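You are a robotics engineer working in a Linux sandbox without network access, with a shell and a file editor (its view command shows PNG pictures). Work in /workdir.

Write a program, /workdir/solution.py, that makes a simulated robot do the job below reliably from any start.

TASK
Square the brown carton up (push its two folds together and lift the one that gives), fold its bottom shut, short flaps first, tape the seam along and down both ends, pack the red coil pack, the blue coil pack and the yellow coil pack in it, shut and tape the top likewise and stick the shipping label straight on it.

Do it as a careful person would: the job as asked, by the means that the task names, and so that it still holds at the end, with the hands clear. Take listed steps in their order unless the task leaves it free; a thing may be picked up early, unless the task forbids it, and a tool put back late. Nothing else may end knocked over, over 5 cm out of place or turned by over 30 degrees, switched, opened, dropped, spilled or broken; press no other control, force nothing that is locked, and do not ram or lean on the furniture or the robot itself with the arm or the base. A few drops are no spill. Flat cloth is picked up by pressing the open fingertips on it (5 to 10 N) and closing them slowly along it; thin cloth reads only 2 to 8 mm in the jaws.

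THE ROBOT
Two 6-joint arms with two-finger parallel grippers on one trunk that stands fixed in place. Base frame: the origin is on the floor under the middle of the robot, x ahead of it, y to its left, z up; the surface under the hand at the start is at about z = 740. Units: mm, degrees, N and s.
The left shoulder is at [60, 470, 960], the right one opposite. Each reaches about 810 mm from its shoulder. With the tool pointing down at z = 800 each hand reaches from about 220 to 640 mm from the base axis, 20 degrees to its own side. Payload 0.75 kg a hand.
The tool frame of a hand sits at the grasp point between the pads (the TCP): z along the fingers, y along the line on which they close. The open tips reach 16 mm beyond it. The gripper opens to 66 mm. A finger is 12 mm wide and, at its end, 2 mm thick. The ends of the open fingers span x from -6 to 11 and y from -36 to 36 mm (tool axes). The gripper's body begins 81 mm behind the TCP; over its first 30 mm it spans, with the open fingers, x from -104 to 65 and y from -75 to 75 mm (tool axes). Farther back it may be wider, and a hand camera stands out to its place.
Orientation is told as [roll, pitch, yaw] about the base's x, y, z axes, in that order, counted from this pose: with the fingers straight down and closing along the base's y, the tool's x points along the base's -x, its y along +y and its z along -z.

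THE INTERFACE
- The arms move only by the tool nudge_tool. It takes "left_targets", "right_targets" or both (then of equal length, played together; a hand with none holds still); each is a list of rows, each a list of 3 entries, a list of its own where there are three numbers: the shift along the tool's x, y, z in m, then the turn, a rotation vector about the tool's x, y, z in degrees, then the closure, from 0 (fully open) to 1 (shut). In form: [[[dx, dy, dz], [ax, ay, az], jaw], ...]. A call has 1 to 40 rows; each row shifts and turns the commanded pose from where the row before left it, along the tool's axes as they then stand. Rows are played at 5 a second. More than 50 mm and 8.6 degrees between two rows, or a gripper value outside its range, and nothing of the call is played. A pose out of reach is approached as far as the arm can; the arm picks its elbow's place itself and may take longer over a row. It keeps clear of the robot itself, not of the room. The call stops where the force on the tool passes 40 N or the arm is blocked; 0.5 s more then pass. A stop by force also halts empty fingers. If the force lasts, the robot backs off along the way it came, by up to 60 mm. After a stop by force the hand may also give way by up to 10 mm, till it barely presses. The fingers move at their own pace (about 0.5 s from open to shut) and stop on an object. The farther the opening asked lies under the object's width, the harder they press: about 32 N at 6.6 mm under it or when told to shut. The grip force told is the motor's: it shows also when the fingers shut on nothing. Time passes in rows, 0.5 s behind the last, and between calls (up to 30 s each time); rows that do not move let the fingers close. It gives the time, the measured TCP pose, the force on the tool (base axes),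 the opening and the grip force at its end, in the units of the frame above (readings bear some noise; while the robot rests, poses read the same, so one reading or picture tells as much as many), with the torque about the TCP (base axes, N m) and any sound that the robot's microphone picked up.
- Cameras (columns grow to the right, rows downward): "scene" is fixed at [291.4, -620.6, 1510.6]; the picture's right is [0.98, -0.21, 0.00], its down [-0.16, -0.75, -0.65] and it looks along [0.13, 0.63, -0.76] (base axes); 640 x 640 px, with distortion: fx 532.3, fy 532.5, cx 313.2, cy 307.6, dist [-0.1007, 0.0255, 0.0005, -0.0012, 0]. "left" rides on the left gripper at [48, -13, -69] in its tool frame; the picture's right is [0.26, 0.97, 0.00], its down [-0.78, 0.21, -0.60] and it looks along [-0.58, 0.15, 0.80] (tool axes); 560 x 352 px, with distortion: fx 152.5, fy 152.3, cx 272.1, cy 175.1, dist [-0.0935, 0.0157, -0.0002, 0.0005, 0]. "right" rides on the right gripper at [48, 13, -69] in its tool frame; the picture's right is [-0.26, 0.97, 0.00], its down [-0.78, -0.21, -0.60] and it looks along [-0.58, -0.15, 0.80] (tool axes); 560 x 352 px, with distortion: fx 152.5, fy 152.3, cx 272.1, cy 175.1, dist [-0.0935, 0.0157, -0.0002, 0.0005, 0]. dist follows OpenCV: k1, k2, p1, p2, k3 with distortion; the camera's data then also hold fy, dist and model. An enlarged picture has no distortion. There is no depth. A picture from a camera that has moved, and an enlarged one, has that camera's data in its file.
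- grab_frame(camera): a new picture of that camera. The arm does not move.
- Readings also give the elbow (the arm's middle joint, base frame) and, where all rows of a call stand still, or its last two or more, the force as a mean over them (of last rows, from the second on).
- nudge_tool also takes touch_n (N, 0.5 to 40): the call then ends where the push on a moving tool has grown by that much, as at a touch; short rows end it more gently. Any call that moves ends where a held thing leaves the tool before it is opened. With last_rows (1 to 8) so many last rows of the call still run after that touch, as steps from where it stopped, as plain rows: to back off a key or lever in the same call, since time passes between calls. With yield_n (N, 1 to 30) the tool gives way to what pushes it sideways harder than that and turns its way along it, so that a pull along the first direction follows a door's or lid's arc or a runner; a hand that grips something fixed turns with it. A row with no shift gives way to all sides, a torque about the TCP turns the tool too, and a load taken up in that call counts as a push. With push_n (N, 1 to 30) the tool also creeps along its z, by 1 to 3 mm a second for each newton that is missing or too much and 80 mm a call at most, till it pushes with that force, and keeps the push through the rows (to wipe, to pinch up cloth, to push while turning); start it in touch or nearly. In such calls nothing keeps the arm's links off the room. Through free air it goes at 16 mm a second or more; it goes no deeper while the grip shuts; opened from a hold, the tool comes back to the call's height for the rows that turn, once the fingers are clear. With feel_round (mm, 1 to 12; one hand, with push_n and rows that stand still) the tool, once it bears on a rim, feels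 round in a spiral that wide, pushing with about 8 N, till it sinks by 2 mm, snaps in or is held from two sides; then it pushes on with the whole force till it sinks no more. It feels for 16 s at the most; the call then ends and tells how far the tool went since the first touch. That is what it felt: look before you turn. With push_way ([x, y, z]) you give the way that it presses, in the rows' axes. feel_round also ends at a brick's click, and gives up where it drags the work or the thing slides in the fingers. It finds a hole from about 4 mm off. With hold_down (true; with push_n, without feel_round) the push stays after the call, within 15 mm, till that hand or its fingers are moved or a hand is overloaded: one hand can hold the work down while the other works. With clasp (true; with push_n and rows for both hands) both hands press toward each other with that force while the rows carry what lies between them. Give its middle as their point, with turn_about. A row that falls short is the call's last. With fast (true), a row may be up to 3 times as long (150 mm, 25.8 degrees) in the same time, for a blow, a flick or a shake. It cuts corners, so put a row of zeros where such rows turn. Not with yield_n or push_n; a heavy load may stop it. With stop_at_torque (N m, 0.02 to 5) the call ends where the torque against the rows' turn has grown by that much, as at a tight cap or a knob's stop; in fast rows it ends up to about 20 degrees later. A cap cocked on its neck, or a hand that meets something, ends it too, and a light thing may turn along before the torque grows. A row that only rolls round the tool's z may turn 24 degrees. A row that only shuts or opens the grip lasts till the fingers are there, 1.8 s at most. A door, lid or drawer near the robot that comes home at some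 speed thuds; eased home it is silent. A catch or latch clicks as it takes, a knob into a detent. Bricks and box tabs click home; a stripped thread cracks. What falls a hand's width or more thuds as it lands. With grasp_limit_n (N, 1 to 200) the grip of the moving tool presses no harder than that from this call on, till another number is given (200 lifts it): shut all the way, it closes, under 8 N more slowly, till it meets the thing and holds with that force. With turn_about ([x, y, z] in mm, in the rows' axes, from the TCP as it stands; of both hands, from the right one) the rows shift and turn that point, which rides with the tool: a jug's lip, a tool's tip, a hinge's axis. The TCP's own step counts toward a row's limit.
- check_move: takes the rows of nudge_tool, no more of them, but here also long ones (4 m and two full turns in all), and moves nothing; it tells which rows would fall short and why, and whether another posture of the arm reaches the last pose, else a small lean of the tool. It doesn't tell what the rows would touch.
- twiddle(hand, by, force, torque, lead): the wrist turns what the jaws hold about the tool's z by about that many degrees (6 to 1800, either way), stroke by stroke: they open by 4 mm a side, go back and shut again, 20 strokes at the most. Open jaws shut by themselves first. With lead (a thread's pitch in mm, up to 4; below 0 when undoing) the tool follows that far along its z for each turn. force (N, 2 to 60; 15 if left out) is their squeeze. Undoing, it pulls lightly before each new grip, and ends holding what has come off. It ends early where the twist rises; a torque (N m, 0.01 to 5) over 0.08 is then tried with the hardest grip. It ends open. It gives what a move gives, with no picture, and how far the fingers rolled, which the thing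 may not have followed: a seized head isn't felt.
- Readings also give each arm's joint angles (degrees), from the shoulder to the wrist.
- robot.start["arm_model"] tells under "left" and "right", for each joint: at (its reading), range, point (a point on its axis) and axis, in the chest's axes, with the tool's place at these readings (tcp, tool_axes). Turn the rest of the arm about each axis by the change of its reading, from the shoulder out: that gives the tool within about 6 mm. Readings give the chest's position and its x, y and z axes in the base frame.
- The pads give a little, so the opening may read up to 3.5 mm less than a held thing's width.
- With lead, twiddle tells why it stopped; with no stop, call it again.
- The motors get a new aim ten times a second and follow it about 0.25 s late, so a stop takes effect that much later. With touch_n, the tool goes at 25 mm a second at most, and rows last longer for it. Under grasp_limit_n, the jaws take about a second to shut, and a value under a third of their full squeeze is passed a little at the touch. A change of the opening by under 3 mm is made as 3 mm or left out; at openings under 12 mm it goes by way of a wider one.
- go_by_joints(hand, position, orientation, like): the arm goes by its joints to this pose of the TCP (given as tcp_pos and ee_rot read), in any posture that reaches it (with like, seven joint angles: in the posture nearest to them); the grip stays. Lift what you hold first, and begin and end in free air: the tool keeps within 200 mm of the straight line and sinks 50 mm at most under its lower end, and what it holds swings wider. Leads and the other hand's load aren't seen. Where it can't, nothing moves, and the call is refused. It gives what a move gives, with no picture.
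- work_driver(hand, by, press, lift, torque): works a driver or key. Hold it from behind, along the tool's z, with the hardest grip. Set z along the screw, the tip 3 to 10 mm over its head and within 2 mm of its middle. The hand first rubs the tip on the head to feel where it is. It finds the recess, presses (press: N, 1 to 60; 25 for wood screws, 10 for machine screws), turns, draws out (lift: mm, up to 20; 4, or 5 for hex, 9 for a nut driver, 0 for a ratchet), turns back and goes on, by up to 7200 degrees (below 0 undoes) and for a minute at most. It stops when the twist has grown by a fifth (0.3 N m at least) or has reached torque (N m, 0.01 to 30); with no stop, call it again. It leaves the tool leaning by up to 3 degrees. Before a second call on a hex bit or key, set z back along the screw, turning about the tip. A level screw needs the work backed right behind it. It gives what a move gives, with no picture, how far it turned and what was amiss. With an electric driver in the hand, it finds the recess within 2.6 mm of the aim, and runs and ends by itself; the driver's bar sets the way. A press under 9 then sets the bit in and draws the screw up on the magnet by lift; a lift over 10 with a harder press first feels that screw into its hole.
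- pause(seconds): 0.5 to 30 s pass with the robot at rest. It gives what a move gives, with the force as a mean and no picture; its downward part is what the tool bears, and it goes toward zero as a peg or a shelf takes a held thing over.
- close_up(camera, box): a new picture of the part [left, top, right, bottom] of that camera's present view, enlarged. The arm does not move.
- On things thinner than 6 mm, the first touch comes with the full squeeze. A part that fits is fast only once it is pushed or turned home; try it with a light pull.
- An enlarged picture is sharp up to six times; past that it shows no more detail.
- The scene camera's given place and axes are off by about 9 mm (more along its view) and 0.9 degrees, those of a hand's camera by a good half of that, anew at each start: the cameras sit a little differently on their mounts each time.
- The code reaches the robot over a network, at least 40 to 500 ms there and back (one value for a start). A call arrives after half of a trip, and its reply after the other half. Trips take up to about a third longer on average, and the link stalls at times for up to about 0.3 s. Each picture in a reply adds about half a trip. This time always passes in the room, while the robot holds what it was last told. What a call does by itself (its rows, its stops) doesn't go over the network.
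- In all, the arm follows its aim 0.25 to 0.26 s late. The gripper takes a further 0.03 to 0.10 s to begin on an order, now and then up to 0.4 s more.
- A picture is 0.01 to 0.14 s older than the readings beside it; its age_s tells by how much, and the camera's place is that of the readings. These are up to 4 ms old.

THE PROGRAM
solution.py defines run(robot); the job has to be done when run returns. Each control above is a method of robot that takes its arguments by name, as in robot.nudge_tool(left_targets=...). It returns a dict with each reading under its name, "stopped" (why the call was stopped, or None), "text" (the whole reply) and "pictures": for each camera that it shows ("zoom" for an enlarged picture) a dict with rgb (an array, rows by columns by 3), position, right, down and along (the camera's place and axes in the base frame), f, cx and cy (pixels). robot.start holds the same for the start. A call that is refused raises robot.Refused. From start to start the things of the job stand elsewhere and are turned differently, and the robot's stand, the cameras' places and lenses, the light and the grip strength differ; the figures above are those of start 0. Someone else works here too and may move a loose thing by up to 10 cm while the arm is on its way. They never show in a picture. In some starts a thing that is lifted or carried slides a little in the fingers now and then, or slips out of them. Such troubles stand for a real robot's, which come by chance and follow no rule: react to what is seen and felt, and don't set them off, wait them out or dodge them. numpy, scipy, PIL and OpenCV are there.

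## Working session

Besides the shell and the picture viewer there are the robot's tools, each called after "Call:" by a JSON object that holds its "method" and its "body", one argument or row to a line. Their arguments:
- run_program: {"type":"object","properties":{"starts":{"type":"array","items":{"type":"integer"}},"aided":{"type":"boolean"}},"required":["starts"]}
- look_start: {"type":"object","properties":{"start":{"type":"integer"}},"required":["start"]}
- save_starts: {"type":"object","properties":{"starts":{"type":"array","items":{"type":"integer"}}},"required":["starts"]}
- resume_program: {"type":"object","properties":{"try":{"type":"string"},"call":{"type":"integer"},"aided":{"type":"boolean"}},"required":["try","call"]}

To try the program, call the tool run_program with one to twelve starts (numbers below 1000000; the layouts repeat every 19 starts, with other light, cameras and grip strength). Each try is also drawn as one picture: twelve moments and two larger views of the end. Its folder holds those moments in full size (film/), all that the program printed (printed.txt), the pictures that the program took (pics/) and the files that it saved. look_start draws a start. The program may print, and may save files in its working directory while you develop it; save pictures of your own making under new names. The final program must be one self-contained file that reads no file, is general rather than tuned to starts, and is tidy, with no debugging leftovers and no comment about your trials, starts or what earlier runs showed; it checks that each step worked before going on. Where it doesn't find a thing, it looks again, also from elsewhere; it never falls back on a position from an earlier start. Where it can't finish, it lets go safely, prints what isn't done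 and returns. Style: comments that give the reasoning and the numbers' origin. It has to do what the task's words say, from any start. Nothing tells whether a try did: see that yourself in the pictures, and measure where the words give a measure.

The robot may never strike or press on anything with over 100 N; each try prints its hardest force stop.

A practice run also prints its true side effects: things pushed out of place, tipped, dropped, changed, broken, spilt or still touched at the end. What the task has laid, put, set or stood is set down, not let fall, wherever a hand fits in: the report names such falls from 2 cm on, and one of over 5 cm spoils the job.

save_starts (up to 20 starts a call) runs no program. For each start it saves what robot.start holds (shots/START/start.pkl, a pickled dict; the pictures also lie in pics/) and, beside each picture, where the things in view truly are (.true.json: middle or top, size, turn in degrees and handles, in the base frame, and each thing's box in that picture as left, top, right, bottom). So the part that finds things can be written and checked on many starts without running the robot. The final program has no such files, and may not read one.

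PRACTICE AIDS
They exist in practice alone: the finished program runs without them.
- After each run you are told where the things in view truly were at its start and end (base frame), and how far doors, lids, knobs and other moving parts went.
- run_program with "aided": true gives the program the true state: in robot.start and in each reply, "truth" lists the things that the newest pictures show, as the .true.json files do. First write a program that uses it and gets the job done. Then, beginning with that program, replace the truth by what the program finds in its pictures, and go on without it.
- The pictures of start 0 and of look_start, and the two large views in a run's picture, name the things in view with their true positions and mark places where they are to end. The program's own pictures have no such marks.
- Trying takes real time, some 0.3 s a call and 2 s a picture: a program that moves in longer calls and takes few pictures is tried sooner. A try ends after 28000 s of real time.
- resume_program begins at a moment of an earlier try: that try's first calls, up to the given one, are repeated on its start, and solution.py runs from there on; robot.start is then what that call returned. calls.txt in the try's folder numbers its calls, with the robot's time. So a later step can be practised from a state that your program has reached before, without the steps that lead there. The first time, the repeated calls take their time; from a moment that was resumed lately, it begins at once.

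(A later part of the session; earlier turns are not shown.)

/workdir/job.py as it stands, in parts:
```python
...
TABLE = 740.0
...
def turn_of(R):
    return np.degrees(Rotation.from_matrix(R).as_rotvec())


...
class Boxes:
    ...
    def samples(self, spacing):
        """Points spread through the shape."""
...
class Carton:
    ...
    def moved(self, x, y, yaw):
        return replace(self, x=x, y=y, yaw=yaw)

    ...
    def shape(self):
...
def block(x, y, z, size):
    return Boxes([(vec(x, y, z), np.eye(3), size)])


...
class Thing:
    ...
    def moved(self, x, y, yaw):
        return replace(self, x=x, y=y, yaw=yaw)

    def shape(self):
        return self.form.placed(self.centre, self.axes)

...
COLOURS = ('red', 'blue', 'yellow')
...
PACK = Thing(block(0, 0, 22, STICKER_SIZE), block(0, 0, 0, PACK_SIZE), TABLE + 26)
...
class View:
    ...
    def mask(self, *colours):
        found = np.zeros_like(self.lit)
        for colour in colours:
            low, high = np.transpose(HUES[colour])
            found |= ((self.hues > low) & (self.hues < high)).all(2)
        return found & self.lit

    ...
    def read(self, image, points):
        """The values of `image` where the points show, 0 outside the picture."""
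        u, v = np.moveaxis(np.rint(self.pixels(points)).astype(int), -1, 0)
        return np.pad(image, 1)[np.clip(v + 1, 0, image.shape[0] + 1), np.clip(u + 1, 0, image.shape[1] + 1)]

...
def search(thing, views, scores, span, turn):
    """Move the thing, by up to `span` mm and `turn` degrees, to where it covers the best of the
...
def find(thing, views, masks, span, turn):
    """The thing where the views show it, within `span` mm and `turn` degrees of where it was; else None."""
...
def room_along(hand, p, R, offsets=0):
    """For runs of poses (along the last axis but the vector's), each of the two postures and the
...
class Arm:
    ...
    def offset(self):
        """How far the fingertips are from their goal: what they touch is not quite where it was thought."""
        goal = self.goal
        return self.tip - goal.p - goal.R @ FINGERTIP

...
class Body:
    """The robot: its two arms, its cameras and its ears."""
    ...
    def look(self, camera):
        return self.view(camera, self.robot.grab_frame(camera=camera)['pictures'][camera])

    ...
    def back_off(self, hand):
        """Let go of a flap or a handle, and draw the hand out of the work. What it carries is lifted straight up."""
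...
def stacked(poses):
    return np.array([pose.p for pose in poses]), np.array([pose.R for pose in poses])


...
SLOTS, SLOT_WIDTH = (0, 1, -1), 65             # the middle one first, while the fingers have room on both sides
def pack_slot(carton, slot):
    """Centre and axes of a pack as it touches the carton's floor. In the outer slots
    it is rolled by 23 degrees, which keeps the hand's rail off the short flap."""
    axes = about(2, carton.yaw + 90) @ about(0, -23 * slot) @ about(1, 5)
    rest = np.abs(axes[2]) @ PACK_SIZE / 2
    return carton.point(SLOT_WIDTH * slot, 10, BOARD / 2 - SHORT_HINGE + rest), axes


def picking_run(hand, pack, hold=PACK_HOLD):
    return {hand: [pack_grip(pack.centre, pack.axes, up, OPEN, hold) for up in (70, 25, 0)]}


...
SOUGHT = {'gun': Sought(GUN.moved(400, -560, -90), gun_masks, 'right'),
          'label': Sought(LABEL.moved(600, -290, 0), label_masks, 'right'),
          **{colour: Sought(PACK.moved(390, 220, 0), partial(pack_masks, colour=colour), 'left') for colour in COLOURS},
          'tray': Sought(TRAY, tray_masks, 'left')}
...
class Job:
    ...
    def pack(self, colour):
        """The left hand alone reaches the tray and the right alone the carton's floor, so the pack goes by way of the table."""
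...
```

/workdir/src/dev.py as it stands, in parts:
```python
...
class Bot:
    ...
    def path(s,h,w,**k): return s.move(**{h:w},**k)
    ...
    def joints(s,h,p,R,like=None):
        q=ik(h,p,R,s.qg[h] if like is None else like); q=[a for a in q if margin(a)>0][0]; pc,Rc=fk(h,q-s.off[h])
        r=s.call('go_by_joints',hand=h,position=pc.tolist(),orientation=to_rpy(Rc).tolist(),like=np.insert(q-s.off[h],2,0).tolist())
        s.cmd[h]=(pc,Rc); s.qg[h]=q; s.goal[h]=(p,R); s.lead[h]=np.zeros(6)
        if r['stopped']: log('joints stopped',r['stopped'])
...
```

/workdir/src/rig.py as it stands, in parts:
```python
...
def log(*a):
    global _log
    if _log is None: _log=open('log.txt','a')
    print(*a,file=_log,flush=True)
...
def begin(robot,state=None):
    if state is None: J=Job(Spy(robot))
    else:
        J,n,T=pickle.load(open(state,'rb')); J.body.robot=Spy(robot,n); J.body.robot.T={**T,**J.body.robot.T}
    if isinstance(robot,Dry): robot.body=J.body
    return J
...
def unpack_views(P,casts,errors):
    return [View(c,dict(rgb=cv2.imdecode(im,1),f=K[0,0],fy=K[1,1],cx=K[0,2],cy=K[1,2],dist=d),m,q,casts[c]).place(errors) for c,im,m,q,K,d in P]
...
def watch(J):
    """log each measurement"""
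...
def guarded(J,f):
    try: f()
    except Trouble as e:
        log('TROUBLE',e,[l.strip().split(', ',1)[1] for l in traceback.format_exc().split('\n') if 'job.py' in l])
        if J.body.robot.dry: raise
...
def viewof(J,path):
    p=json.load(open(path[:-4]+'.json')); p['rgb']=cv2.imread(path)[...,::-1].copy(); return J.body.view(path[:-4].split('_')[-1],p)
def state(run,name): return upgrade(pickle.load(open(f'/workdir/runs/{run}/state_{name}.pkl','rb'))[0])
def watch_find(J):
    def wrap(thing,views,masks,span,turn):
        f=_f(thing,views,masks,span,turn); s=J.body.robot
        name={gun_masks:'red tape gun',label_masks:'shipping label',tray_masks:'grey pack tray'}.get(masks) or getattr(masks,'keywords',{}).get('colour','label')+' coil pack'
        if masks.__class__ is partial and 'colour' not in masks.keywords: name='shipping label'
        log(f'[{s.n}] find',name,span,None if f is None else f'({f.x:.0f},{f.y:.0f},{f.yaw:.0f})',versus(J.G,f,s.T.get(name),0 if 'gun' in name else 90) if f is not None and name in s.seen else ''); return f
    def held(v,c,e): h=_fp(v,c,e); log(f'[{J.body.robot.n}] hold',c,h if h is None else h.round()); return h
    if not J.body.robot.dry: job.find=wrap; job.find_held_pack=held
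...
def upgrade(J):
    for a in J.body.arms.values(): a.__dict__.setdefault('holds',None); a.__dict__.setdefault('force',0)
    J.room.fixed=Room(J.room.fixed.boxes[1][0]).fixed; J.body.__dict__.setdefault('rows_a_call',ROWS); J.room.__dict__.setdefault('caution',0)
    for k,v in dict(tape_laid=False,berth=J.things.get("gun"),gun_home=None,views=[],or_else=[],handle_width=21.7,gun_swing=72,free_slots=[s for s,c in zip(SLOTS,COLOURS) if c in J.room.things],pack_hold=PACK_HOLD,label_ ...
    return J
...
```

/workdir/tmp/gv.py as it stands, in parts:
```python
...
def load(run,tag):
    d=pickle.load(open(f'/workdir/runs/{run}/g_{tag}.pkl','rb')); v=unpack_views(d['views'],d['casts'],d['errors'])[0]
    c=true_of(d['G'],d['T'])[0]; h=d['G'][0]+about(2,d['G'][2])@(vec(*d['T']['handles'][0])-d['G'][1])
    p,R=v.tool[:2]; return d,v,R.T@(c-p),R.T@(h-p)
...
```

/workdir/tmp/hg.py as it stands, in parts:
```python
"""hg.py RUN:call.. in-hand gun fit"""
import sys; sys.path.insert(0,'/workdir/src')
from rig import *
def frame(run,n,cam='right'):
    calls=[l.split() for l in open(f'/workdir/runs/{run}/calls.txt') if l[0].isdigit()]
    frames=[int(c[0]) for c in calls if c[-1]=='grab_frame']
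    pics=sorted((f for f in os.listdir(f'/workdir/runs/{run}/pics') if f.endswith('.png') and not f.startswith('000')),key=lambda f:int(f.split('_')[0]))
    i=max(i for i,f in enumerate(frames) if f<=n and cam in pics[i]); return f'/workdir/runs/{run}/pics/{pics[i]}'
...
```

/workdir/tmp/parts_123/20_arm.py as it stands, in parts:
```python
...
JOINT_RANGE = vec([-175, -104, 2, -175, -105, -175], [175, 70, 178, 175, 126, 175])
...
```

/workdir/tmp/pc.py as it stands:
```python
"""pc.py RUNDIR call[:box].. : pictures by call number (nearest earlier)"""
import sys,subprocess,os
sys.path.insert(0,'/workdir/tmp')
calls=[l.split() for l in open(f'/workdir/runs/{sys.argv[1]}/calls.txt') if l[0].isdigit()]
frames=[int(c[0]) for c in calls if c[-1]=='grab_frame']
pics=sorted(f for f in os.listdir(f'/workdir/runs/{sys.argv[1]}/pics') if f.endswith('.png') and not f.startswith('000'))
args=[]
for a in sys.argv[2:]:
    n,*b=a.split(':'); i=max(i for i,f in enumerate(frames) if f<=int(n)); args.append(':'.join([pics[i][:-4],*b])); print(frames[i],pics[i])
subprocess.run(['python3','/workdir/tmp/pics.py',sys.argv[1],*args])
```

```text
truly, parts that move: brown carton left bottom flap turns from 90 (shut) to 0 (open) degrees: 0 at the start, 0 to 126.5 on the way, 89.7 at the end; brown carton front bottom flap turns from 90 (shut) to 0 (open) degrees: 0 at the start, -1.2 to 90.3 on the way, 90 at the end; brown carton left wall turns from 90 (shut) to 0 (open) degrees: 2 at the start, 2 to 135 on the way, 89.6 at the end; brown carton back bottom flap turns from 90 (shut) to 0 (open) degrees: 0 at the start, 0 to 90.3 on the way, 90 at the end; brown carton back wall turns from 90 (shut) to 0 (open) degrees: 178 at the start, 45 to 178 on the way, 90.4 at the end; brown carton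 right bottom flap turns from 90 (shut) to 0 (open) degrees: -0 at the start, -0 to 126.7 on the way, 89.7 at the end; brown carton left top flap turns from 90 (shut) to 0 (open) degrees: 0 at the start, 0 to 126.7 on the way, 89.9 at the end; brown carton front top flap turns from 90 (shut) to 0 (open) degrees: 0 at the start, -1.5 to 90.3 on the way, 90.2 at the end

start 7020: the program ran to its end; ended at 1711 s after 834 calls; force stops 0; side effects: none; picture: runs/124_start7020/film.png
truly, at the start (base frame, mm): brown carton middle [396.0, -91.0, 742.0], turned -106.0 degrees; red coil pack middle [341.0, 333.0, 766.0], turned -84.0 degrees; brown carton inside top [353.0, -79.0, 818.0], turned -106.0 degrees; blue coil pack middle [347.0, 245.0, 766.0], turned -87.0 degrees; yellow coil pack middle [354.0, 157.0, 766.0], turned -84.0 degrees; shipping label middle [561.0, -330.0, 815.0], turned -116.0 degrees; brown carton left bottom flap middle [324.0, -34.0, 748.0], turned to 0.0 degrees (shut 90.0, open 0.0); brown carton front bottom flap middle [311.0, -67.0, 742.0], turned to 0.0 degrees (shut 90.0, open 0.0); brown carton left wall middle [406.0, -57.0, 748.0], turned to 2.0 degrees (shut 90.0, open 0.0); brown carton back bottom flap middle [271.0, -212.0, 751.0], turned to 0.0 degrees (shut 90.0, open 0.0); brown carton back wall middle [356.0, -235.0, 751.0], turned to 178.0 degrees (shut 90.0, open 0.0); brown carton left top flap middle [488.0, -80.0, 748.0], turned to 0.0 degrees (shut 90.0, open 0.0); brown carton front top flap middle [482.0, -115.0, 742.0], turned to 0.0 degrees (shut 90.0, open 0.0); brown carton back top flap middle [442.0, -259.0, 751.0], turned to 0.0 degrees (shut 90.0, open 0.0); grey pack tray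 middle [347.0, 245.0, 747.0], turned -86.0 degrees; label feeder middle [584.0, -342.0, 777.0], turned -116.0 degrees
truly, at the end (base frame, mm): brown carton middle [476.0, -38.0, 792.0], turned -77.0 degrees; shipping label middle [366.0, -64.0, 845.0], turned 12.0 degrees; brown carton right top flap middle [418.0, -127.0, 839.0], turned to 89.9 degrees (shut 90.0, open 0.0); brown carton right wall middle [426.0, -164.0, 792.0], turned to 89.6 degrees (shut 90.0, open 0.0); blue work shirt middle [575.0, 338.0, 784.0], its own corners (two of the hem, then the upper outer ends) [[483.0, 330.0, 743.0], [586.0, 356.0, 742.0], [495.0, 214.0, 752.0], [508.0, 397.0, 741.0]], the middle of its top edge [684.0, 307.0, 745.0], 12% lying open; grey pack tray middle [347.0, 245.0, 747.0], turned -86.0 degrees; label feeder middle [584.0, -342.0, 777.0], turned -116.0 degrees; brown carton back top flap middle [364.0, -64.0, 843.0], turned to 90.0 degrees (shut 90.0, open 0.0); brown carton front top flap middle [439.0, -46.0, 843.0], turned to 90.2 degrees (shut 90.0, open 0.0); brown carton back wall middle [327.0, -72.0, 792.0], turned to 90.4 degrees (shut 90.0, open 0.0); red tape gun middle [363.0, -539.0, 769.0], turned -97.0 degrees; brown carton left top flap middle [385.0, 17.0, 839.0], turned to 89.9 degrees (shut 90.0, open 0.0); brown carton left wall middle [377.0, 54.0, 792.0], turned to 89.6 degrees (shut 90.0, open 0.0); grey work shirt middle [588.0, -571.0, 786.0], its own corners (two of the hem, then the upper outer ends) [[683.0, -612.0, 742.0], [654.0, -595.0, 741.0], [685.0, -531.0, 770.0], [683.0, -544.0, 744.0]], the middle of its top edge [530.0, -549.0, 820.0], 12% lying open
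truly, parts that move: brown carton left bottom flap turns from 90 (shut) to 0 (open) degrees: 0 at the start, 0 to 126.5 on the way, 89.7 at the end; brown carton front bottom flap turns from 90 (shut) to 0 (open) degrees: 0 at the start, -1.2 to 90.3 on the way, 90 at the end; brown carton left wall turns from 90 (shut) to 0 (open) degrees: 2 at the start, 2 to 135 on the way, 89.6 at the end; brown carton back bottom flap turns from 90 (shut) to 0 (open) degrees: 0 at the start, 0 to 90.3 on the way, 89.9 at the end; brown carton back wall turns from 90 (shut) to 0 (open) degrees: 178 at the start, 45 to 178 on the way, 90.4 at the end; brown carton left top flap turns from 90 (shut) to 0 (open) degrees: 0 at the start, 0 to 126.7 on the way, 89.9 at the end; brown carton front top flap turns from 90 (shut) to 0 (open) degrees: 0 at the start, -0.7 to 90.3 on the way, 90.2 at the end; brown carton back top flap turns from 90 (shut) to 0 (open) degrees: 0 at the start, -1.5 to 90.3 on the way, 90 at the end
```

```bash
cd /workdir; awk '/checkpoint s11/,/checkpoint s12/' runs/124_start7021/log.txt | cut -c1-230; echo; awk '/checkpoint s11/,/checkpoint s12/' runs/124_start7014/log.txt | cut -c1-200; echo; awk '/checkpoint s11/,/checkpoint s12/' runs/124_start7015/log.txt | cut -c1-260; echo;  awk '/checkpoint s2 /,/checkpoint s3 /' runs/124_start7025/log.txt | cut -c1-200; echo; awk '/checkpoint s2 /,/checkpoint s3 /' runs/124_start7016/log.txt | cut -c1-200
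```

```text
## checkpoint s11 call 440 t None
[443] find yellow coil pack 130 (368,367,6) 
~ pack  13
[448] find yellow coil pack 8 (370,368,6) 
[452] hold yellow [32.  6. 26.]
[454] hold yellow [32.  6. 26.]
[462] find yellow coil pack 130 (279,59,15) 
[467] find yellow coil pack 8 (282,59,15) 
[471] hold yellow [-21.   6.  27.]
[477] hold yellow [-19.   6.  29.]
[477] TROUBLE pack the yellow pack: the yellow pack is not in the fingers as it should be ['pack2326']
[477] recover
[488] seen (414.3,-99.4) -89.3 w89 f[ 1  1 -1  0] 0.95 d [-1.  1.] 
[491] hold yellow [-22.   6.  27.]
[494] !! ["right hand out of reach, approached as far as the arm can: row 10 (row 10: the arm would meet the robot's body; short by 6.0 mm and 0.0 degrees)"]
[495] !! ["right hand out of reach, approached as far as the arm can: row 1 (row 1: the arm would meet the robot's body; short by 8.0 mm and 1.0 degrees)"]
[495] recover
[508] seen (415.0,-100.4) -89.7 w90 f[1 2 1 2] 0.97 d [ 1. -1.] 
## checkpoint s12 call 510 t 1123.8

## checkpoint s11 call 473 t None
[476] find yellow coil pack 130 (352,116,-11) 
~ pack  12
[481] find yellow coil pack 8 (354,116,-11) 
[485] hold yellow [31.  7. 28.]
[487] hold yellow [31.  7. 28.]
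[495] find yellow coil pack 130 (317,19,-14) 
[500] find yellow coil pack 8 (319,19,-15) 
[503] TROUBLE pack the yellow pack: the fingers missed the yellow pack ['pack2321', 'take_pack2272']
[503] recover
[504] !! ["right hand out of reach, approached as far as the arm can: row 1 (row 1: the arm can't take that pose from this posture; short by 0.0 mm and 3.0 degrees)"]
[507] heard [' thud']
[513] seen (437.2,-181.1) -69.5 w80 f[22  0  1  0] 0.47 d [ 11. -33.] 
[519] seen (444.5,-201.0) -68.6 w87 f[12 -2  1  1] 0.74 d [ 18. -52.] 
[519] seen (446.8,-206.2) -68.8 w91 f[9 0 1 2] 0.95 d [ 20. -58.] 
[524] find yellow coil pack 130 (385,37,-12) 
~ pack  13
[529] find yellow coil pack 8 (388,37,-14) 
[533] hold yellow [32.  7. 28.]
[535] hold yellow [31.  7. 28.]
[543] find yellow coil pack 130 (317,-41,-30) 
[548] find yellow coil pack 8 (319,-41,-30) 
[550] force [ 8. 38.] ['attempt2439', 'pack2321']
[551] force [ 8. 39.] ['attempt2439', 'pack2321']
[551] TROUBLE pack the yellow pack: the fingers missed the yellow pack ['pack2321', 'take_pack2272']
[551] recover
[552] force [ 6. 35.] ['attempt2438', 'recover2413']
[564] seen (447.0,-205.8) -68.8 w91 f[9 0 2 1] 0.95 d [0. 0.] 
[569] find yellow coil pack 130 (313,-37,-28) 
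~ pack  9
[574] find yellow coil pack 8 (315,-39,-29) 
[578] hold yellow [31.  8. 27.]
[584] hold yellow [31.  9. 28.]
[594] seen (447.1,-205.9) -68.7 w90 f[7 0 2 2] 0.99 d [ 0. -0.] 
## checkpoint s12 call 594 t None

## checkpoint s11 call 461 t None
[464] find yellow coil pack 130 (314,150,1) 
~ pack  10
[469] find yellow coil pack 8 (316,147,4) 
[473] hold yellow [29.  9. 26.]
[475] hold yellow [29.  9. 26.]
[483] find yellow coil pack 130 (281,42,0) 
[488] find yellow coil pack 8 (285,41,0) 
[491] !! ['stopped in row 1 (right hand): the force on the tool passed its limit at 40 N (the readings are from after the stop); the commanded pose is now the measured one']
[491] TROUBLE pack the yellow pack: stopped in row 1 (right hand): the force on the tool passed its limit at 40 N (the readings are from after the stop); the commanded pose is now the measured one ['pack2321', 'take_pack2268', 'grip1082', 'go1075', 'move1072',
[491] recover
[504] seen (394.6,-131.4) -90.4 w90 f[1 2 2 2] 0.97 d [0. 1.] 
[509] find yellow coil pack 130 (346,37,-2) 
[525] seen (396.2,-182.6) -99.7 w90 f[2 0 2 2] 0.96 d [12. -1.] 
~ pack 396,-183,-100 -1
[531] find yellow coil pack 8 (350,35,-1) 
[535] hold yellow [33.  8. 27.]
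[541] hold yellow [33.  8. 27.]
[551] seen (396.0,-183.6) -99.7 w90 f[1 0 0 1] 0.95 d [-0. -1.] 
## checkpoint s12 call 551 t None

## checkpoint s2 call 52 t None
[69] seen (386.1,-242.4) -93.6 w43 f[0 0 0 0] 0.28 d [-19.  -0.] 
[75] seen (397.9,-261.3) -93.4 w3 f[0 0 0 0] 0.87 d [ -7. -19.] 
[75] seen (398.0,-261.3) -93.4 w3 f[0 0 0 0] 0.87 d [ -7. -19.] 
[92] seen (366.7,-272.1) -86.0 w2 f[0 0 0 0] 1.00 d [ -1. -13.] 
[109] seen (357.0,-255.8) -82.8 w2 f[0 0 0 0] 1.00 d [-9.  3.] 
[121] TROUBLE square the carton up: the fingers are not on the folds ['square1948']
[121] recover
[137] seen (356.3,-256.6) -83.3 w2 f[0 0 0 0] 1.00 d [-1. -1.] 
[151] TROUBLE square the carton up: the fingers are not on the folds ['square1948']
[151] recover
[167] seen (354.9,-255.5) -83.5 w2 f[0 0 0 0] 1.00 d [-1.  1.] 
[181] force [31. 12.] ['attempt2439', 'square1943']
[182] force [32. 26.] ['attempt2439', 'square1963']
[199] seen (349.7,-196.2) -83.2 w84 f[0 0 0 0] 0.90 d [  3. -15.] 
## checkpoint s3 call 199 t None

## checkpoint s2 call 52 t None
[63] force [30.  5.] ['attempt2439', 'square1943']
[64] TROUBLE square the carton up: the fingers slipped off the fold ['square1965']
[64] recover
[80] seen (427.5,-225.9) -82.4 w2 f[0 0 0 0] 1.00 d [  3. -10.] 
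[99] seen (423.7,-203.5) -81.8 w2 f[0 0 0 0] 1.00 d [-1.  1.] 
[111] force [36. 20.] ['attempt2439', 'square1963']
[128] seen (412.2,-128.9) -81.8 w92 f[0 0 0 0] 0.99 d [-1.  0.] 
## checkpoint s3 call 128 t None
```

```bash
cd /workdir && python3 tmp/pc.py 124_start7014 500 509 548 574; sed -n '496,510p;544,553p' runs/124_start7014/calls.txt | tr '\n' ';'; grep -n 'def find_route' -A60 parts/50_room.py
```

```text
500 542_right.png
509 551_right.png
548 591_right.png
574 617_right.png
496 1042.3 s nudge_tool;497 1047.6 s nudge_tool;498 1047.7 s grab_frame;499 1047.8 s grab_frame;500 1047.9 s grab_frame;501 1049.7 s nudge_tool;502 1051.5 s nudge_tool;503 1057.6 s nudge_tool;504 1059.4 s nudge_tool;505 1060.2 s go_by_joints;506 1061.2 s nudge_tool;507 1068.4 s nudge_tool;508 1070.0 s nudge_tool;509 1070.1 s grab_frame;510 1072.4 s nudge_tool;544 1133.2 s nudge_tool;545 1137.4 s nudge_tool;546 1137.5 s grab_frame;547 1137.6 s grab_frame;548 1137.7 s grab_frame;549 1139.4 s nudge_tool;550 1141.2 s nudge_tool;551 1142.7 s nudge_tool;552 1144.1 s nudge_tool;553 1145.9 s nudge_tool;68:def find_route(hand, start, goal, tool_balls, distance, sway=2):
69-    """Postures that lead from start to goal, joined by straight moves of the joints, clear of
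70-    everything by CLEARANCE; near the two ends only by as much as those allow. The upward direction
71-    in tool axes strays from those at the ends by `sway`, or by more where there is no such way.
72-
73-    Shortest paths are tried through a net of postures above and between the ends, and only the
74-    links on such a path are checked.
75-    """
76-    ends = np.stack([start, goal])
77-    end_points, radii = arm_balls(hand, ends, tool_balls)
78-    end_room, end_ups = distance(end_points) - radii, forward(hand, ends).R[:, 2]
79-
80-    def clear(postures):
81-        points, ups = arm_balls(hand, postures, tool_balls)[0], forward(hand, postures).R[:, 2]
82-        allowed = (end_room[:, None] - 3 + 0.15 / scatter ** 2 * np.linalg.norm(points - end_points[:, None], axis=-1)).min(0)
83-        return ((distance(points) - radii >= np.minimum(allowed, CLEARANCE)).all(1) & (points[..., 2].max(1) < 1420)
84-                & (np.abs(ups - np.clip(ups, end_ups.min(0), end_ups.max(0))).max(1) < sway * scatter))
85-
86-    raised = [nearest_posture(hand, p + Z * up - R[:, 2] * back, R, q) for q in ends for p, R in [forward(hand, q)[:2]]
87-              for up, back in ((0, 0), (50, 0), (110, 0), (180, 0), (20, 50), (80, 60))]
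88-    rng = np.random.default_rng(0)
89-    for scatter in (1, 1.6, 2.4):
90-        blends = start + rng.random((200, 1)) * (goal - start)
91-        nodes = np.vstack([raised, blends + rng.normal(vec(0, -8, -5, 0, 0, 0), vec(10, 12, 12, 15, 15, 15) * scatter, (200, 6))])
92-        # The robot may refuse to pass a straight wrist while other joints move, so that is done between twin postures.
93-        twins = [np.where(np.arange(6) == 4, bend, nodes[:90]) for bend in (-23, 23) if start[4] * goal[4] < 0]
94-        nodes = np.vstack([nodes, *twins])
95-        nodes = np.vstack([ends, nodes[clear(nodes) & (room_in_joints(nodes) > 3) & (np.abs(nodes[:, 4]) > 22)]])
96-        gaps = (nodes[:, None] - nodes) * vec(1, 1, 1, 0.6, 0.6, 0.4)
97-        costs = np.linalg.norm(gaps, axis=-1) + 8
98-        costs[(np.outer(nodes[:, 4], nodes[:, 4]) < 0) & (np.abs(np.delete(gaps, 4, -1)).max(-1) > 0.1)] = 0
99-        checked = set()
100-        for _ in range(400):
101-            before = dijkstra(costs, indices=0, return_predecessors=True)[1]
102-            path = [1]
103-            while path[-1] > 0:
104-                path.append(before[path[-1]])
105-            if path[-1] < 0:
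106-                break
107-            for a, b in zip(path, path[1:]):
108-                if (a, b) not in checked and not clear(np.linspace(nodes[a], nodes[b], int(costs[a, b] / 2))).all():
109-                    costs[a, b] = costs[b, a] = 0
110-                    break
111-                checked.add((a, b))
112-            else:
113-                return nodes[path[::-1]]
114-    raise Trouble(f'no clear way for the {hand} arm')
115-
116-
117-def room_along(hand, p, R, offsets=0):
118-    """For runs of poses (along the last axis but the vector's), each of the two postures and the
119-    degrees it has to spare: from the joints' limits, and from a straight wrist, which cannot be steered.
120-    The limits hold for the readings, which are off by `offsets`."""
121-    postures = inverse(hand, p, R)
122-    room = np.minimum(room_in_joints(postures - offsets), np.abs(postures[..., 4]) - 5).min(-1)
123-    jumps = np.abs(np.diff(postures, axis=-2)).max((-1, -2), initial=0)
124-    return postures, np.where(jumps < 130, room, -90)
125-
126-
```

View /workdir/tmp/z.png

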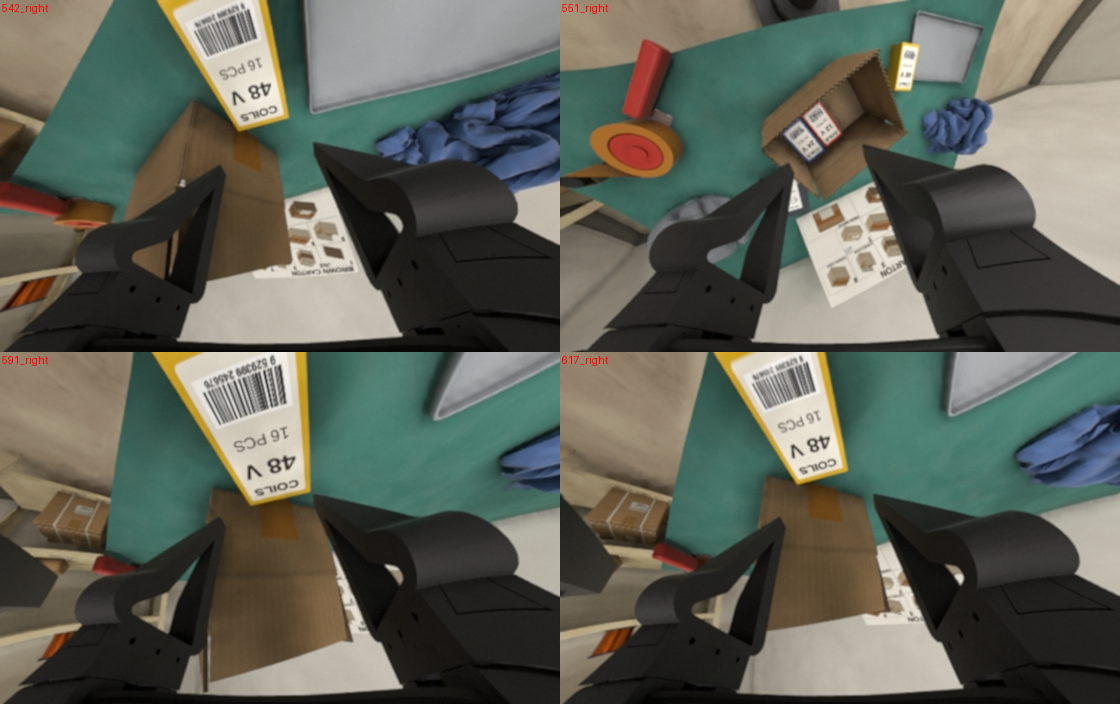

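```bash
cd /workdir && cat > tmp/q5.py <<'E'
import sys; sys.path.insert(0,'/workdir/src'); sys.path.insert(0,'/workdir/tmp')
from rig import *
from hg import frame
for run,n,xy in (('124_start7014',500,(319,19,-15)),('124_start7014',548,(319,-41,-30)),('124_start7014',574,(315,-39,-29)),('124_start7015',488,(285,41,0)),('124_start7021',467,(282,59,15))):
    J=state(run,'s11'); a=J.body.right; p=replace(PACK,z=TABLE+22).moved(*xy)
    P=picking_run('right',p)['right']; q,r=room_along('right',*stacked(P),a.errors[:6]); i=r.argmax()
    v=viewof(J,frame(run,n)); print(run,n,'room',r.round(),q[i].round(),'tool-goal',(v.tool.p-P[0].p).round(),turn_of(v.tool.R.T@P[0].R).round(), 'read',v.joints.round())
print(JOINT_RANGE)
E
python3 tmp/q5.py; python3 - <<'E'
import json,glob
for f in sorted(glob.glob('/workdir/runs/124_start7014/*')): 
    if not f.endswith('.pkl'): print(f)
E
sed -n 1,60p parts/20_arm.py | grep -n 'def \|^[A-Z_]* *=' 
```

```text
124_start7014 500 room [17. 17.] [[ 69.  46.  62. -30.  71.  94.]
 [ 69.  50.  64. -31.  66.  97.]
 [ 69.  52.  64. -31.  64.  98.]] tool-goal [-1.  3.  3.] [1. 0. 1.] read [ 70.  46.  63. -30.  69.  94.]
124_start7014 548 room [25. 25.] [[ 67.  38.  77. -30.  71. 108.]
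 [ 67.  43.  78. -31.  66. 111.]
 [ 67.  45.  79. -31.  63. 113.]] tool-goal [ -3. -10. -31.] [0. 0. 0.] read [ 67.  39.  82. -31.  64. 112.]
124_start7014 574 room [25. 25.] [[ 67.  38.  77. -30.  71. 108.]
 [ 67.  43.  79. -31.  66. 111.]
 [ 67.  45.  79. -32.  63. 113.]] tool-goal [-0.  4.  2.] [ 1. -0.  0.] read [ 68.  38.  77. -30.  69. 108.]
124_start7015 488 room [19. 19.] [[ 73.  44.  66. -30.  65.  85.]
 [ 73.  48.  67. -31.  60.  88.]
 [ 73.  51.  68. -32.  57.  90.]] tool-goal [-3. -2.  3.] [ 0. -0.  0.] read [ 73.  43.  68. -28.  63.  85.]
124_start7021 467 room [19. 19.] [[ 73.  44.  66. -28.  58.  71.]
 [ 73.  48.  67. -30.  53.  74.]
 [ 73.  51.  68. -31.  50.  76.]] tool-goal [-0. -2.  1.] [-0.  1.  0.] read [ 73.  44.  66. -31.  58.  70.]
[[-175. -104.    2. -175. -105. -175.]
 [ 175.   70.  178.  175.  126.  175.]]
/workdir/runs/124_start7014/calls.txt
/workdir/runs/124_start7014/film
/workdir/runs/124_start7014/film.png
/workdir/runs/124_start7014/log.txt
/workdir/runs/124_start7014/pics
/workdir/runs/124_start7014/printed.txt
/workdir/runs/124_start7014/solution.py
3:HANDS = ('left', 'right')
7:SHOULDER = {'left': vec(60, 470, 960), 'right': vec(60, -470, 960)}
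9:JOINT_RANGE = vec([-175, -104, 2, -175, -105, -175], [175, 70, 178, 175, 126, 175])
10:FINGERS_DOWN = np.diag([-1.0, 1.0, -1.0])      # the tool's axes at roll = pitch = yaw = 0
11:OPEN = 66.0
12:FINGERTIP = vec(2.5, 0, 16)                    # the middle between the fingers' ends, in tool axes
19:def tip_pose(tip, R, opening=None):
23:def shifted(pose, by):
27:def between(a, b, t):
31:def forward(hand, q):
44:def inverse(hand, p, R):
```

```bash
cd /workdir && sed -n 175,230p src/rig.py | cut -c1-260; cat > solution.py <<'E'
import sys; sys.path.insert(0,'/workdir/src')
from rig import *
def run(robot):
    J=begin(robot,'/workdir/runs/124_start7014/state_s11.pkl'); upgrade(J); watch(J); watch_find(J); s=J.body.robot
    call=job.Body.call
    def spy(b,control,moving=(),**k):
        try: call(b,control,moving,**k)
        finally:
            if s.n>=497:
                r=s.last; log(f'[{s.n}]',control,'t',r.get('time'),'q',r.get('right_joint angles'),'aim',b.right.aim.round(),'off',b.right.offset.round(),'w',b.right.width,'F',r.get('right_ft_force'),r.get('right_torque'))
                if s.n in (503,504): log(r['text'][:900])
    job.Body.call=spy
    guarded(J,lambda:J.pack('yellow'))
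    J.body.look('right'); J.body.look('scene')
    guarded(J,lambda:J.body.back_off('right'))
    J.body.look('right'); J.body.look('scene')
E
```

```text
    job.Roller.go=wrap; job.Roller.cut=finish
    if J.body.robot.dry:
        job.find_held_gun=lambda v: 72; job.is_taped=lambda c,v: True
def start_of(robot):
    p=robot.start['left_tcp_pos']
    return os.environ.get('START')
def watch_route(J):
    fr=job.__dict__.setdefault('_fr',job.find_route)
    def wrap(hand,start,goal,balls,distance,sway=2):
        try: return fr(hand,start,goal,balls,distance,sway)
        except Trouble:
            pts,r=arm_balls(hand,np.stack([start,goal]),balls); room=J.room
            for q,p in zip((start,goal),pts):
                d={n:s.distance(p)-r for n,s in {**room.things,'fixed':room.fixed}.items()}; d['table']=p[:,2]-TABLE-r; d['all']=distance(p)-r
                log('  route',hand,q.round(),{n:(int(v.min()),int(v.argmin())) for n,v in d.items() if v.min()<25},len(balls))
            s=J.body.robot; J.body.robot=None; pickle.dump((J,hand,start,goal,balls,sway),open(f'route_{os.environ.get("START","")}.pkl','wb')); J.body.robot=s
            raise
    job.find_route=wrap
def watch_bring(J):
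    _bring=job.__dict__.setdefault('_b',job.Job.bring)
    def bring(s,yaws,runs,cargo=(),avoid=NO_BALLS,**k):
        c0=s.carton; c=_bring(s,yaws,runs,cargo,avoid,**k); log('~',getattr(runs,'__name__','')[:4],f'{c.x:.0f},{c.y:.0f},{c.yaw:.0f}' if c is not c0 else '',int(min(room_for(s.room,runs(c),HERE,cargo),room_for_carton(s.room,c,HERE,avoid))[0])); return c
    job.Job.bring=bring
def carry_on(robot,run,i,last=99):
    J=resume(robot,run,f's{i}'); watch_bring(J); watch_route(J); watch_tape(J); watch_steps(J,i,last); return J
def spy_moves(J,truth=False):
    mv=job.Body.move
    def move(b,paths,**k):
        try: mv(b,paths,**k)
        finally: feel(J,str(traceback.extract_stack()[-2].lineno),hands=list(paths),truth=truth)
    job.Body.move=move
def flat_truth(J):
    s=J.body.robot; s.grab_frame(camera='scene'); t=s.T['brown carton']; p,a=true_of(J.G,t)
    return p+heading(a)*75,a
class Slow(Exception): pass
def timed(J,limit=60,rows=40):
    """log real time of calls; abort when the simulation crawls"""
    J.body.rows_a_call=rows; call=job.__dict__.setdefault('_call',job.Body.call)
    def wrap(b,control,moving=(),**k):
        t=time.time(); t0=b.robot.__dict__.get('tl')
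        try: call(b,control,moving,**k)
        finally:
            dt=time.time()-t; t1=b.robot.last.get('time'); b.robot.tl=t1
            if t0 and t1: J.times=getattr(J,'times',[])+[f'{[x.lineno for x in traceback.extract_stack() if x.filename.endswith("job.py") and x.lineno>1700 and x.name!='logged'][-1:]}'[1:-1]+f':{dt/(t1-t0):.1f}']
            if dt>limit: log('SLOW',dt); raise Slow()
    job.Body.call=wrap
def label_truth(J,tag=''):
    s=J.body.robot; s.grab_frame(camera='scene'); t=s.T.get('shipping label'); c=J.carton
    if 'shipping label' in s.seen: p,a=true_of(J.G,t); d=p-c.point(0,0,TOP); log(tag,'label',vec(d@c.along,d@c.across,d[2]).round(1),round(wrapped(a-c.yaw,90),1),t.get('size'),truecarton(J))
```

Call:
{"method": "resume_program", "body": {
  "try": "124_start7014",
  "call": 473
}}

```text
start 7014: the program ran to its end; ended at 1060 s after 35 calls; force stops 0; side effects: none; picture: runs/125_start7014/film.png
truly, at the start (base frame, mm): red coil pack middle [395.0, 283.0, 766.0], turned -102.0 degrees; brown carton inside top [404.0, -73.0, 818.0], turned -113.0 degrees; blue coil pack middle [375.0, 197.0, 766.0], turned -104.0 degrees; yellow coil pack middle [354.0, 112.0, 766.0], turned -101.0 degrees; shipping label middle [590.0, -368.0, 815.0], turned -100.0 degrees; brown carton back bottom flap middle [305.0, -194.0, 751.0], turned to 0.0 degrees (shut 90.0, open 0.0); brown carton front bottom flap middle [363.0, -56.0, 742.0], turned to 0.0 degrees (shut 90.0, open 0.0); brown carton back wall middle [387.0, -229.0, 751.0], turned to 178.0 degrees (shut 90.0, open 0.0); brown carton left bottom flap middle [381.0, -25.0, 748.0], turned to 0.0 degrees (shut 90.0, open 0.0); brown carton right bottom flap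 middle [295.0, -228.0, 744.0], turned to -0.0 degrees (shut 90.0, open 0.0); grey pack tray middle [375.0, 197.0, 747.0], turned -103.0 degrees; brown carton left wall middle [459.0, -58.0, 748.0], turned to 2.0 degrees (shut 90.0, open 0.0); brown carton right wall middle [374.0, -261.0, 744.0], turned to 2.0 degrees (shut 90.0, open 0.0); brown carton back top flap middle [469.0, -263.0, 751.0], turned to 0.0 degrees (shut 90.0, open 0.0); brown carton front top flap middle [527.0, -125.0, 742.0], turned to 0.0 degrees (shut 90.0, open 0.0); brown carton left top flap middle [537.0, -91.0, 748.0], turned to 0.0 degrees (shut 90.0, open 0.0)
truly, at the end (base frame, mm): brown carton middle [502.0, -139.0, 792.0], turned -80.0 degrees; red coil pack middle [434.0, -146.0, 766.0], turned -80.0 degrees; brown carton inside top [427.0, -152.0, 748.0], turned -80.0 degrees; blue coil pack middle [447.0, -214.0, 769.0], turned -82.0 degrees; yellow coil pack middle [389.0, 33.0, 762.0], turned -104.0 degrees; shipping label middle [590.0, -368.0, 815.0], turned -100.0 degrees; brown carton left wall middle [407.0, -42.0, 792.0], turned to 90.0 degrees (shut 90.0, open 0.0); brown carton left top flap middle [407.0, -42.0, 877.0], turned to 0.3 degrees (shut 90.0, open 0.0); brown carton left bottom flap middle [413.0, -80.0, 745.0], turned to 89.8 degrees (shut 90.0, open 0.0); brown carton back wall middle [351.0, -166.0, 792.0], turned to 90.0 degrees (shut 90.0, open 0.0); grey pack tray middle [376.0, 203.0, 747.0], turned -103.0 degrees; brown carton back top flap middle [352.0, -166.0, 881.0], turned to 1.1 degrees (shut 90.0, open 0.0); brown carton front top flap middle [502.0, -139.0, 881.0], turned to -0.3 degrees (shut 90.0, open 0.0); brown carton right wall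 middle [446.0, -262.0, 792.0], turned to 90.0 degrees (shut 90.0, open 0.0); brown carton right top flap middle [446.0, -262.0, 877.0], turned to -0.0 degrees (shut 90.0, open 0.0); blue work shirt middle [626.0, 288.0, 784.0], its own corners (two of the hem, then the upper outer ends) [[533.0, 280.0, 743.0], [636.0, 305.0, 742.0], [545.0, 164.0, 752.0], [558.0, 347.0, 741.0]], the middle of its top edge [734.0, 256.0, 745.0], 12% lying open
truly, parts that move: brown carton back bottom flap turns from 90 (shut) to 0 (open) degrees: 0 at the start, 0 to 90.3 on the way, 90 at the end; brown carton front bottom flap turns from 90 (shut) to 0 (open) degrees: 0 at the start, -1.2 to 90.3 on the way, 90.1 at the end; brown carton back wall turns from 90 (shut) to 0 (open) degrees: 178 at the start, 45 to 178 on the way, 90 at the end; brown carton left bottom flap turns from 90 (shut) to 0 (open) degrees: 0 at the start, 0 to 126 on the way, 89.8 at the end; brown carton right bottom flap turns from 90 (shut) to 0 (open) degrees: -0 at the start, -0 to 126.2 on the way, 89.8 at the end; brown carton left wall turns from 90 (shut) to 0 (open) degrees: 2 at the start, 2 to 135 on the way, 90 at the end; brown carton right wall turns from 90 (shut) to 0 (open) degrees: 2 at the start, 2 to 135 on the way, 90 at the end; brown carton back top flap turns from 90 (shut) to 0 (open) degrees: 0 at the start, -1.3 to 1.2 on the way, 1.1 at the end
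```

```bash
cd /workdir && tail -42 runs/125_start7014/log.txt | cut -c1-420; ls runs/125_start7014/pics | tail -4
```

```text
[476] find yellow coil pack 130 (352,116,-13) 
[481] find yellow coil pack 8 (354,116,-11) 
[485] hold yellow [32.  8. 28.]
[487] hold yellow [32.  8. 28.]
[495] find yellow coil pack 130 (318,19,-14) 
[497] nudge_tool t 1047.5 q [69.5, 45.8, 0.0, 62.5, -29.4, 69.6, 93.2] aim [ 69.  46.  63. -30.  70.  93.] off [1. 2. 2.] w 65.5 F [-6.4, -17.1, 2.3] [-0.26, 0.18, -0.16]
[500] find yellow coil pack 8 (320,19,-14) 
[501] nudge_tool t 1049.5 q [69.5, 49.4, 0.0, 63.9, -30.3, 66.0, 95.7] aim [ 69.  49.  64. -30.  67.  95.] off [-2.  0. -3.] w 65.5 F [-7.5, -17.7, 2.5] [0.02, 0.13, 0.03]
[502] nudge_tool t 1051.3 q [69.5, 51.0, 0.0, 63.8, -31.5, 62.4, 97.9] aim [ 69.  52.  64. -31.  63.  98.] off [ 1.  9. 17.] w 65.2 F [-5.5, -8.1, 16.4] [0.1, 0.07, -0.05]
[503] nudge_tool t 1057.5 q [69.4, 51.1, 0.0, 63.7, -32.0, 62.5, 98.6] aim [ 69.  52.  64. -31.  63.  98.] off [ 3.  9. 19.] w 27.0 F [-5.3, -5.4, 17.1] [0.09, -0.06, -0.14]
time: 1057.5
left_tcp_pos: [398.8, 327.5, 1060.8]
left_ee_rot: [-2.2, 1.1, 2.4]
left_ft_force: [6.4, -2.1, -0.4]
left_mean force: [6.01, -2.68, 0.19]
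left_torque: [0.01, -0.04, 0.02]
left_gripper_width: 65.5
left_finger_force: 0.0
left_joint angles: [21.5, 1.7, 0.0, 87.9, 2.5, 90.6, 23.8]
left_elbow: [124.2, 445.3, 1258.0]
right_tcp_pos: [346.4, 24.8, 801.6]
right_ee_rot: [3.7, -28.6, -15.8]
right_ft_force: [-5.3, -5.4, 17.1]
right_mean force: [-5.71, -6.51, 18.34]
right_torque: [0.09, -0.06, -0.14]
right_gripper_width: 27.0
right_finger_force: 24.5
right_joint angles: [69.4, 51.1, 0.0, 63.7, -32.0, 62.5, 98.6]
right_elbow: [155.1, -216.9, 1101.9]
right joints allow a turn about the tool's z of: [70.0, -270.0]
chest position: [-0.3, -0.1, 959.9]
chest axes: [[1.0, 0.0, 0.0003], [0.0, 1.0, 0.0001], [-0.0003, -0.0001, 1.0]]
TROUBLE the fingers missed the yellow pack ['line 2321, in pack', 'line 2272, in take_pack']
[506] !! ["right hand out of reach, approached as far as the arm can: row 1 (row 1: the arm can't take that pose from this posture; short by 0.0 mm and 3.0 degrees)"]
[506] nudge_tool t 1059.4 q [69.4, 50.9, 0.0, 63.7, -31.8, 62.6, 98.4] aim [ 69.  51.  63. -32.  64.  98.] off [ 0. -0.  0.] w 50.8 F [0.0, -0.1, 1.0] [-0.3, -0.04, -0.19]
TROUBLE a pose was out of reach ['line 1145, in back_off', 'line 1082, in grip', 'line 1075, in go', 'line 1072, in move', 'line 1054, in play', 'line 1021, in call']
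557_right.json
557_right.png
558_scene.json
558_scene.png
```

```bash
cd /workdir && cat > tmp/q6.py <<'E'
import sys,re; sys.path.insert(0,'/workdir/src')
from rig import *
from multiprocessing import Pool
def one(d):
    L=open(d+'/log.txt').read(); out=[]
    for i,colour in enumerate(COLOURS):
        m=re.search(rf'## checkpoint s{10+i} call (\d+)',L)
        if not m: continue
        f=max((f for f in glob.glob(d+'/m*.pkl') if int(f.split('/m')[-1][:-4])<=int(m[1])),key=lambda f:int(f.split('/m')[-1][:-4]))
        D=pickle.load(open(f,'rb')); V=unpack_views(D['views'],D['casts'],D['errors']); c=D['found']
        centre,axes=pack_slot(c,SLOTS[i]); p=PACK.moved(*centre[:2],c.yaw+90)
        r=find(p,V[:1],SOUGHT[colour].masks,30,15); r2=r or find(p,V,SOUGHT[colour].masks,30,15)
        pts=replace(p,form=block(0,0,22,(110,70,1))).shape().samples(4)
        sh=V[0].read(V[0].mask(colour),pts).mean()
        out.append((f'{(r2.centre-c.centre)@c.along:4.0f}' if r2 else 'NONE')+('*' if r2 and not r else ' ')+f'{sh:.2f}')
    return d[-13:]+' '+' | '.join(out)
with Pool(2) as P: print('\n'.join(P.map(one,sorted(glob.glob('/workdir/runs/12[34]_start*')))))
E
time OMP_NUM_THREADS=1 python3 tmp/q6.py
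```

```text
123_start6005   -1 0.04 |   67 0.01 |  -70 0.04
123_start6006   -1 0.06 | NONE 0.04 |  -70 0.11
123_start6008   -0 0.04
123_start6010   -2 0.05 |   67*0.10 |  -68 0.12
123_start6011    3 0.04 |   65*0.11 |  -69 0.13
123_start6012    1 0.03 |   69 0.01 |  -67 0.12
123_start6013    1 0.00 | NONE 0.00 |  -70 0.09
123_start6015   -0 0.06 |   69 0.07 |  -71 0.08
123_start6016   -2 0.00 | NONE 0.00 |  -68*0.07
123_start6019   -0 0.04 |   69*0.07 |  -69 0.09
123_start6021   -1 0.05 |   67 0.01 |  -67 0.10
123_start6022    1 0.04 |   63 0.03 |  -67 0.10
124_start7011    1 0.04 |   64 0.01 |  -69 0.10
124_start7014   -1 0.02 | NONE 0.00 |  -69 0.06
124_start7015   -1 0.03 |   64 0.09 |  -70 0.11
124_start7016    2 0.04 |   66 0.00 |  -67 0.09
124_start7018    0 0.07 |   65*0.08 |  -68 0.12
124_start7020    0 0.05 |   66 0.07 |  -69 0.11
124_start7021   -0 0.06 |   66*0.02 | NONE 0.00
124_start7022   -1 0.04 |   67 0.08 |  -70 0.10
124_start7024   -2 0.02 | NONE 0.00 |  -69 0.08
124_start7025   -4 0.05 | NONE 0.09 |  -70 0.11
124_start7027   -2 0.04 |   67 0.02 |  -75 0.09
124_start7028   -2 0.03 |   62 0.00 |  -70 0.08
real	0m5.157s
user	0m8.689s
sys	0m0.427s
```

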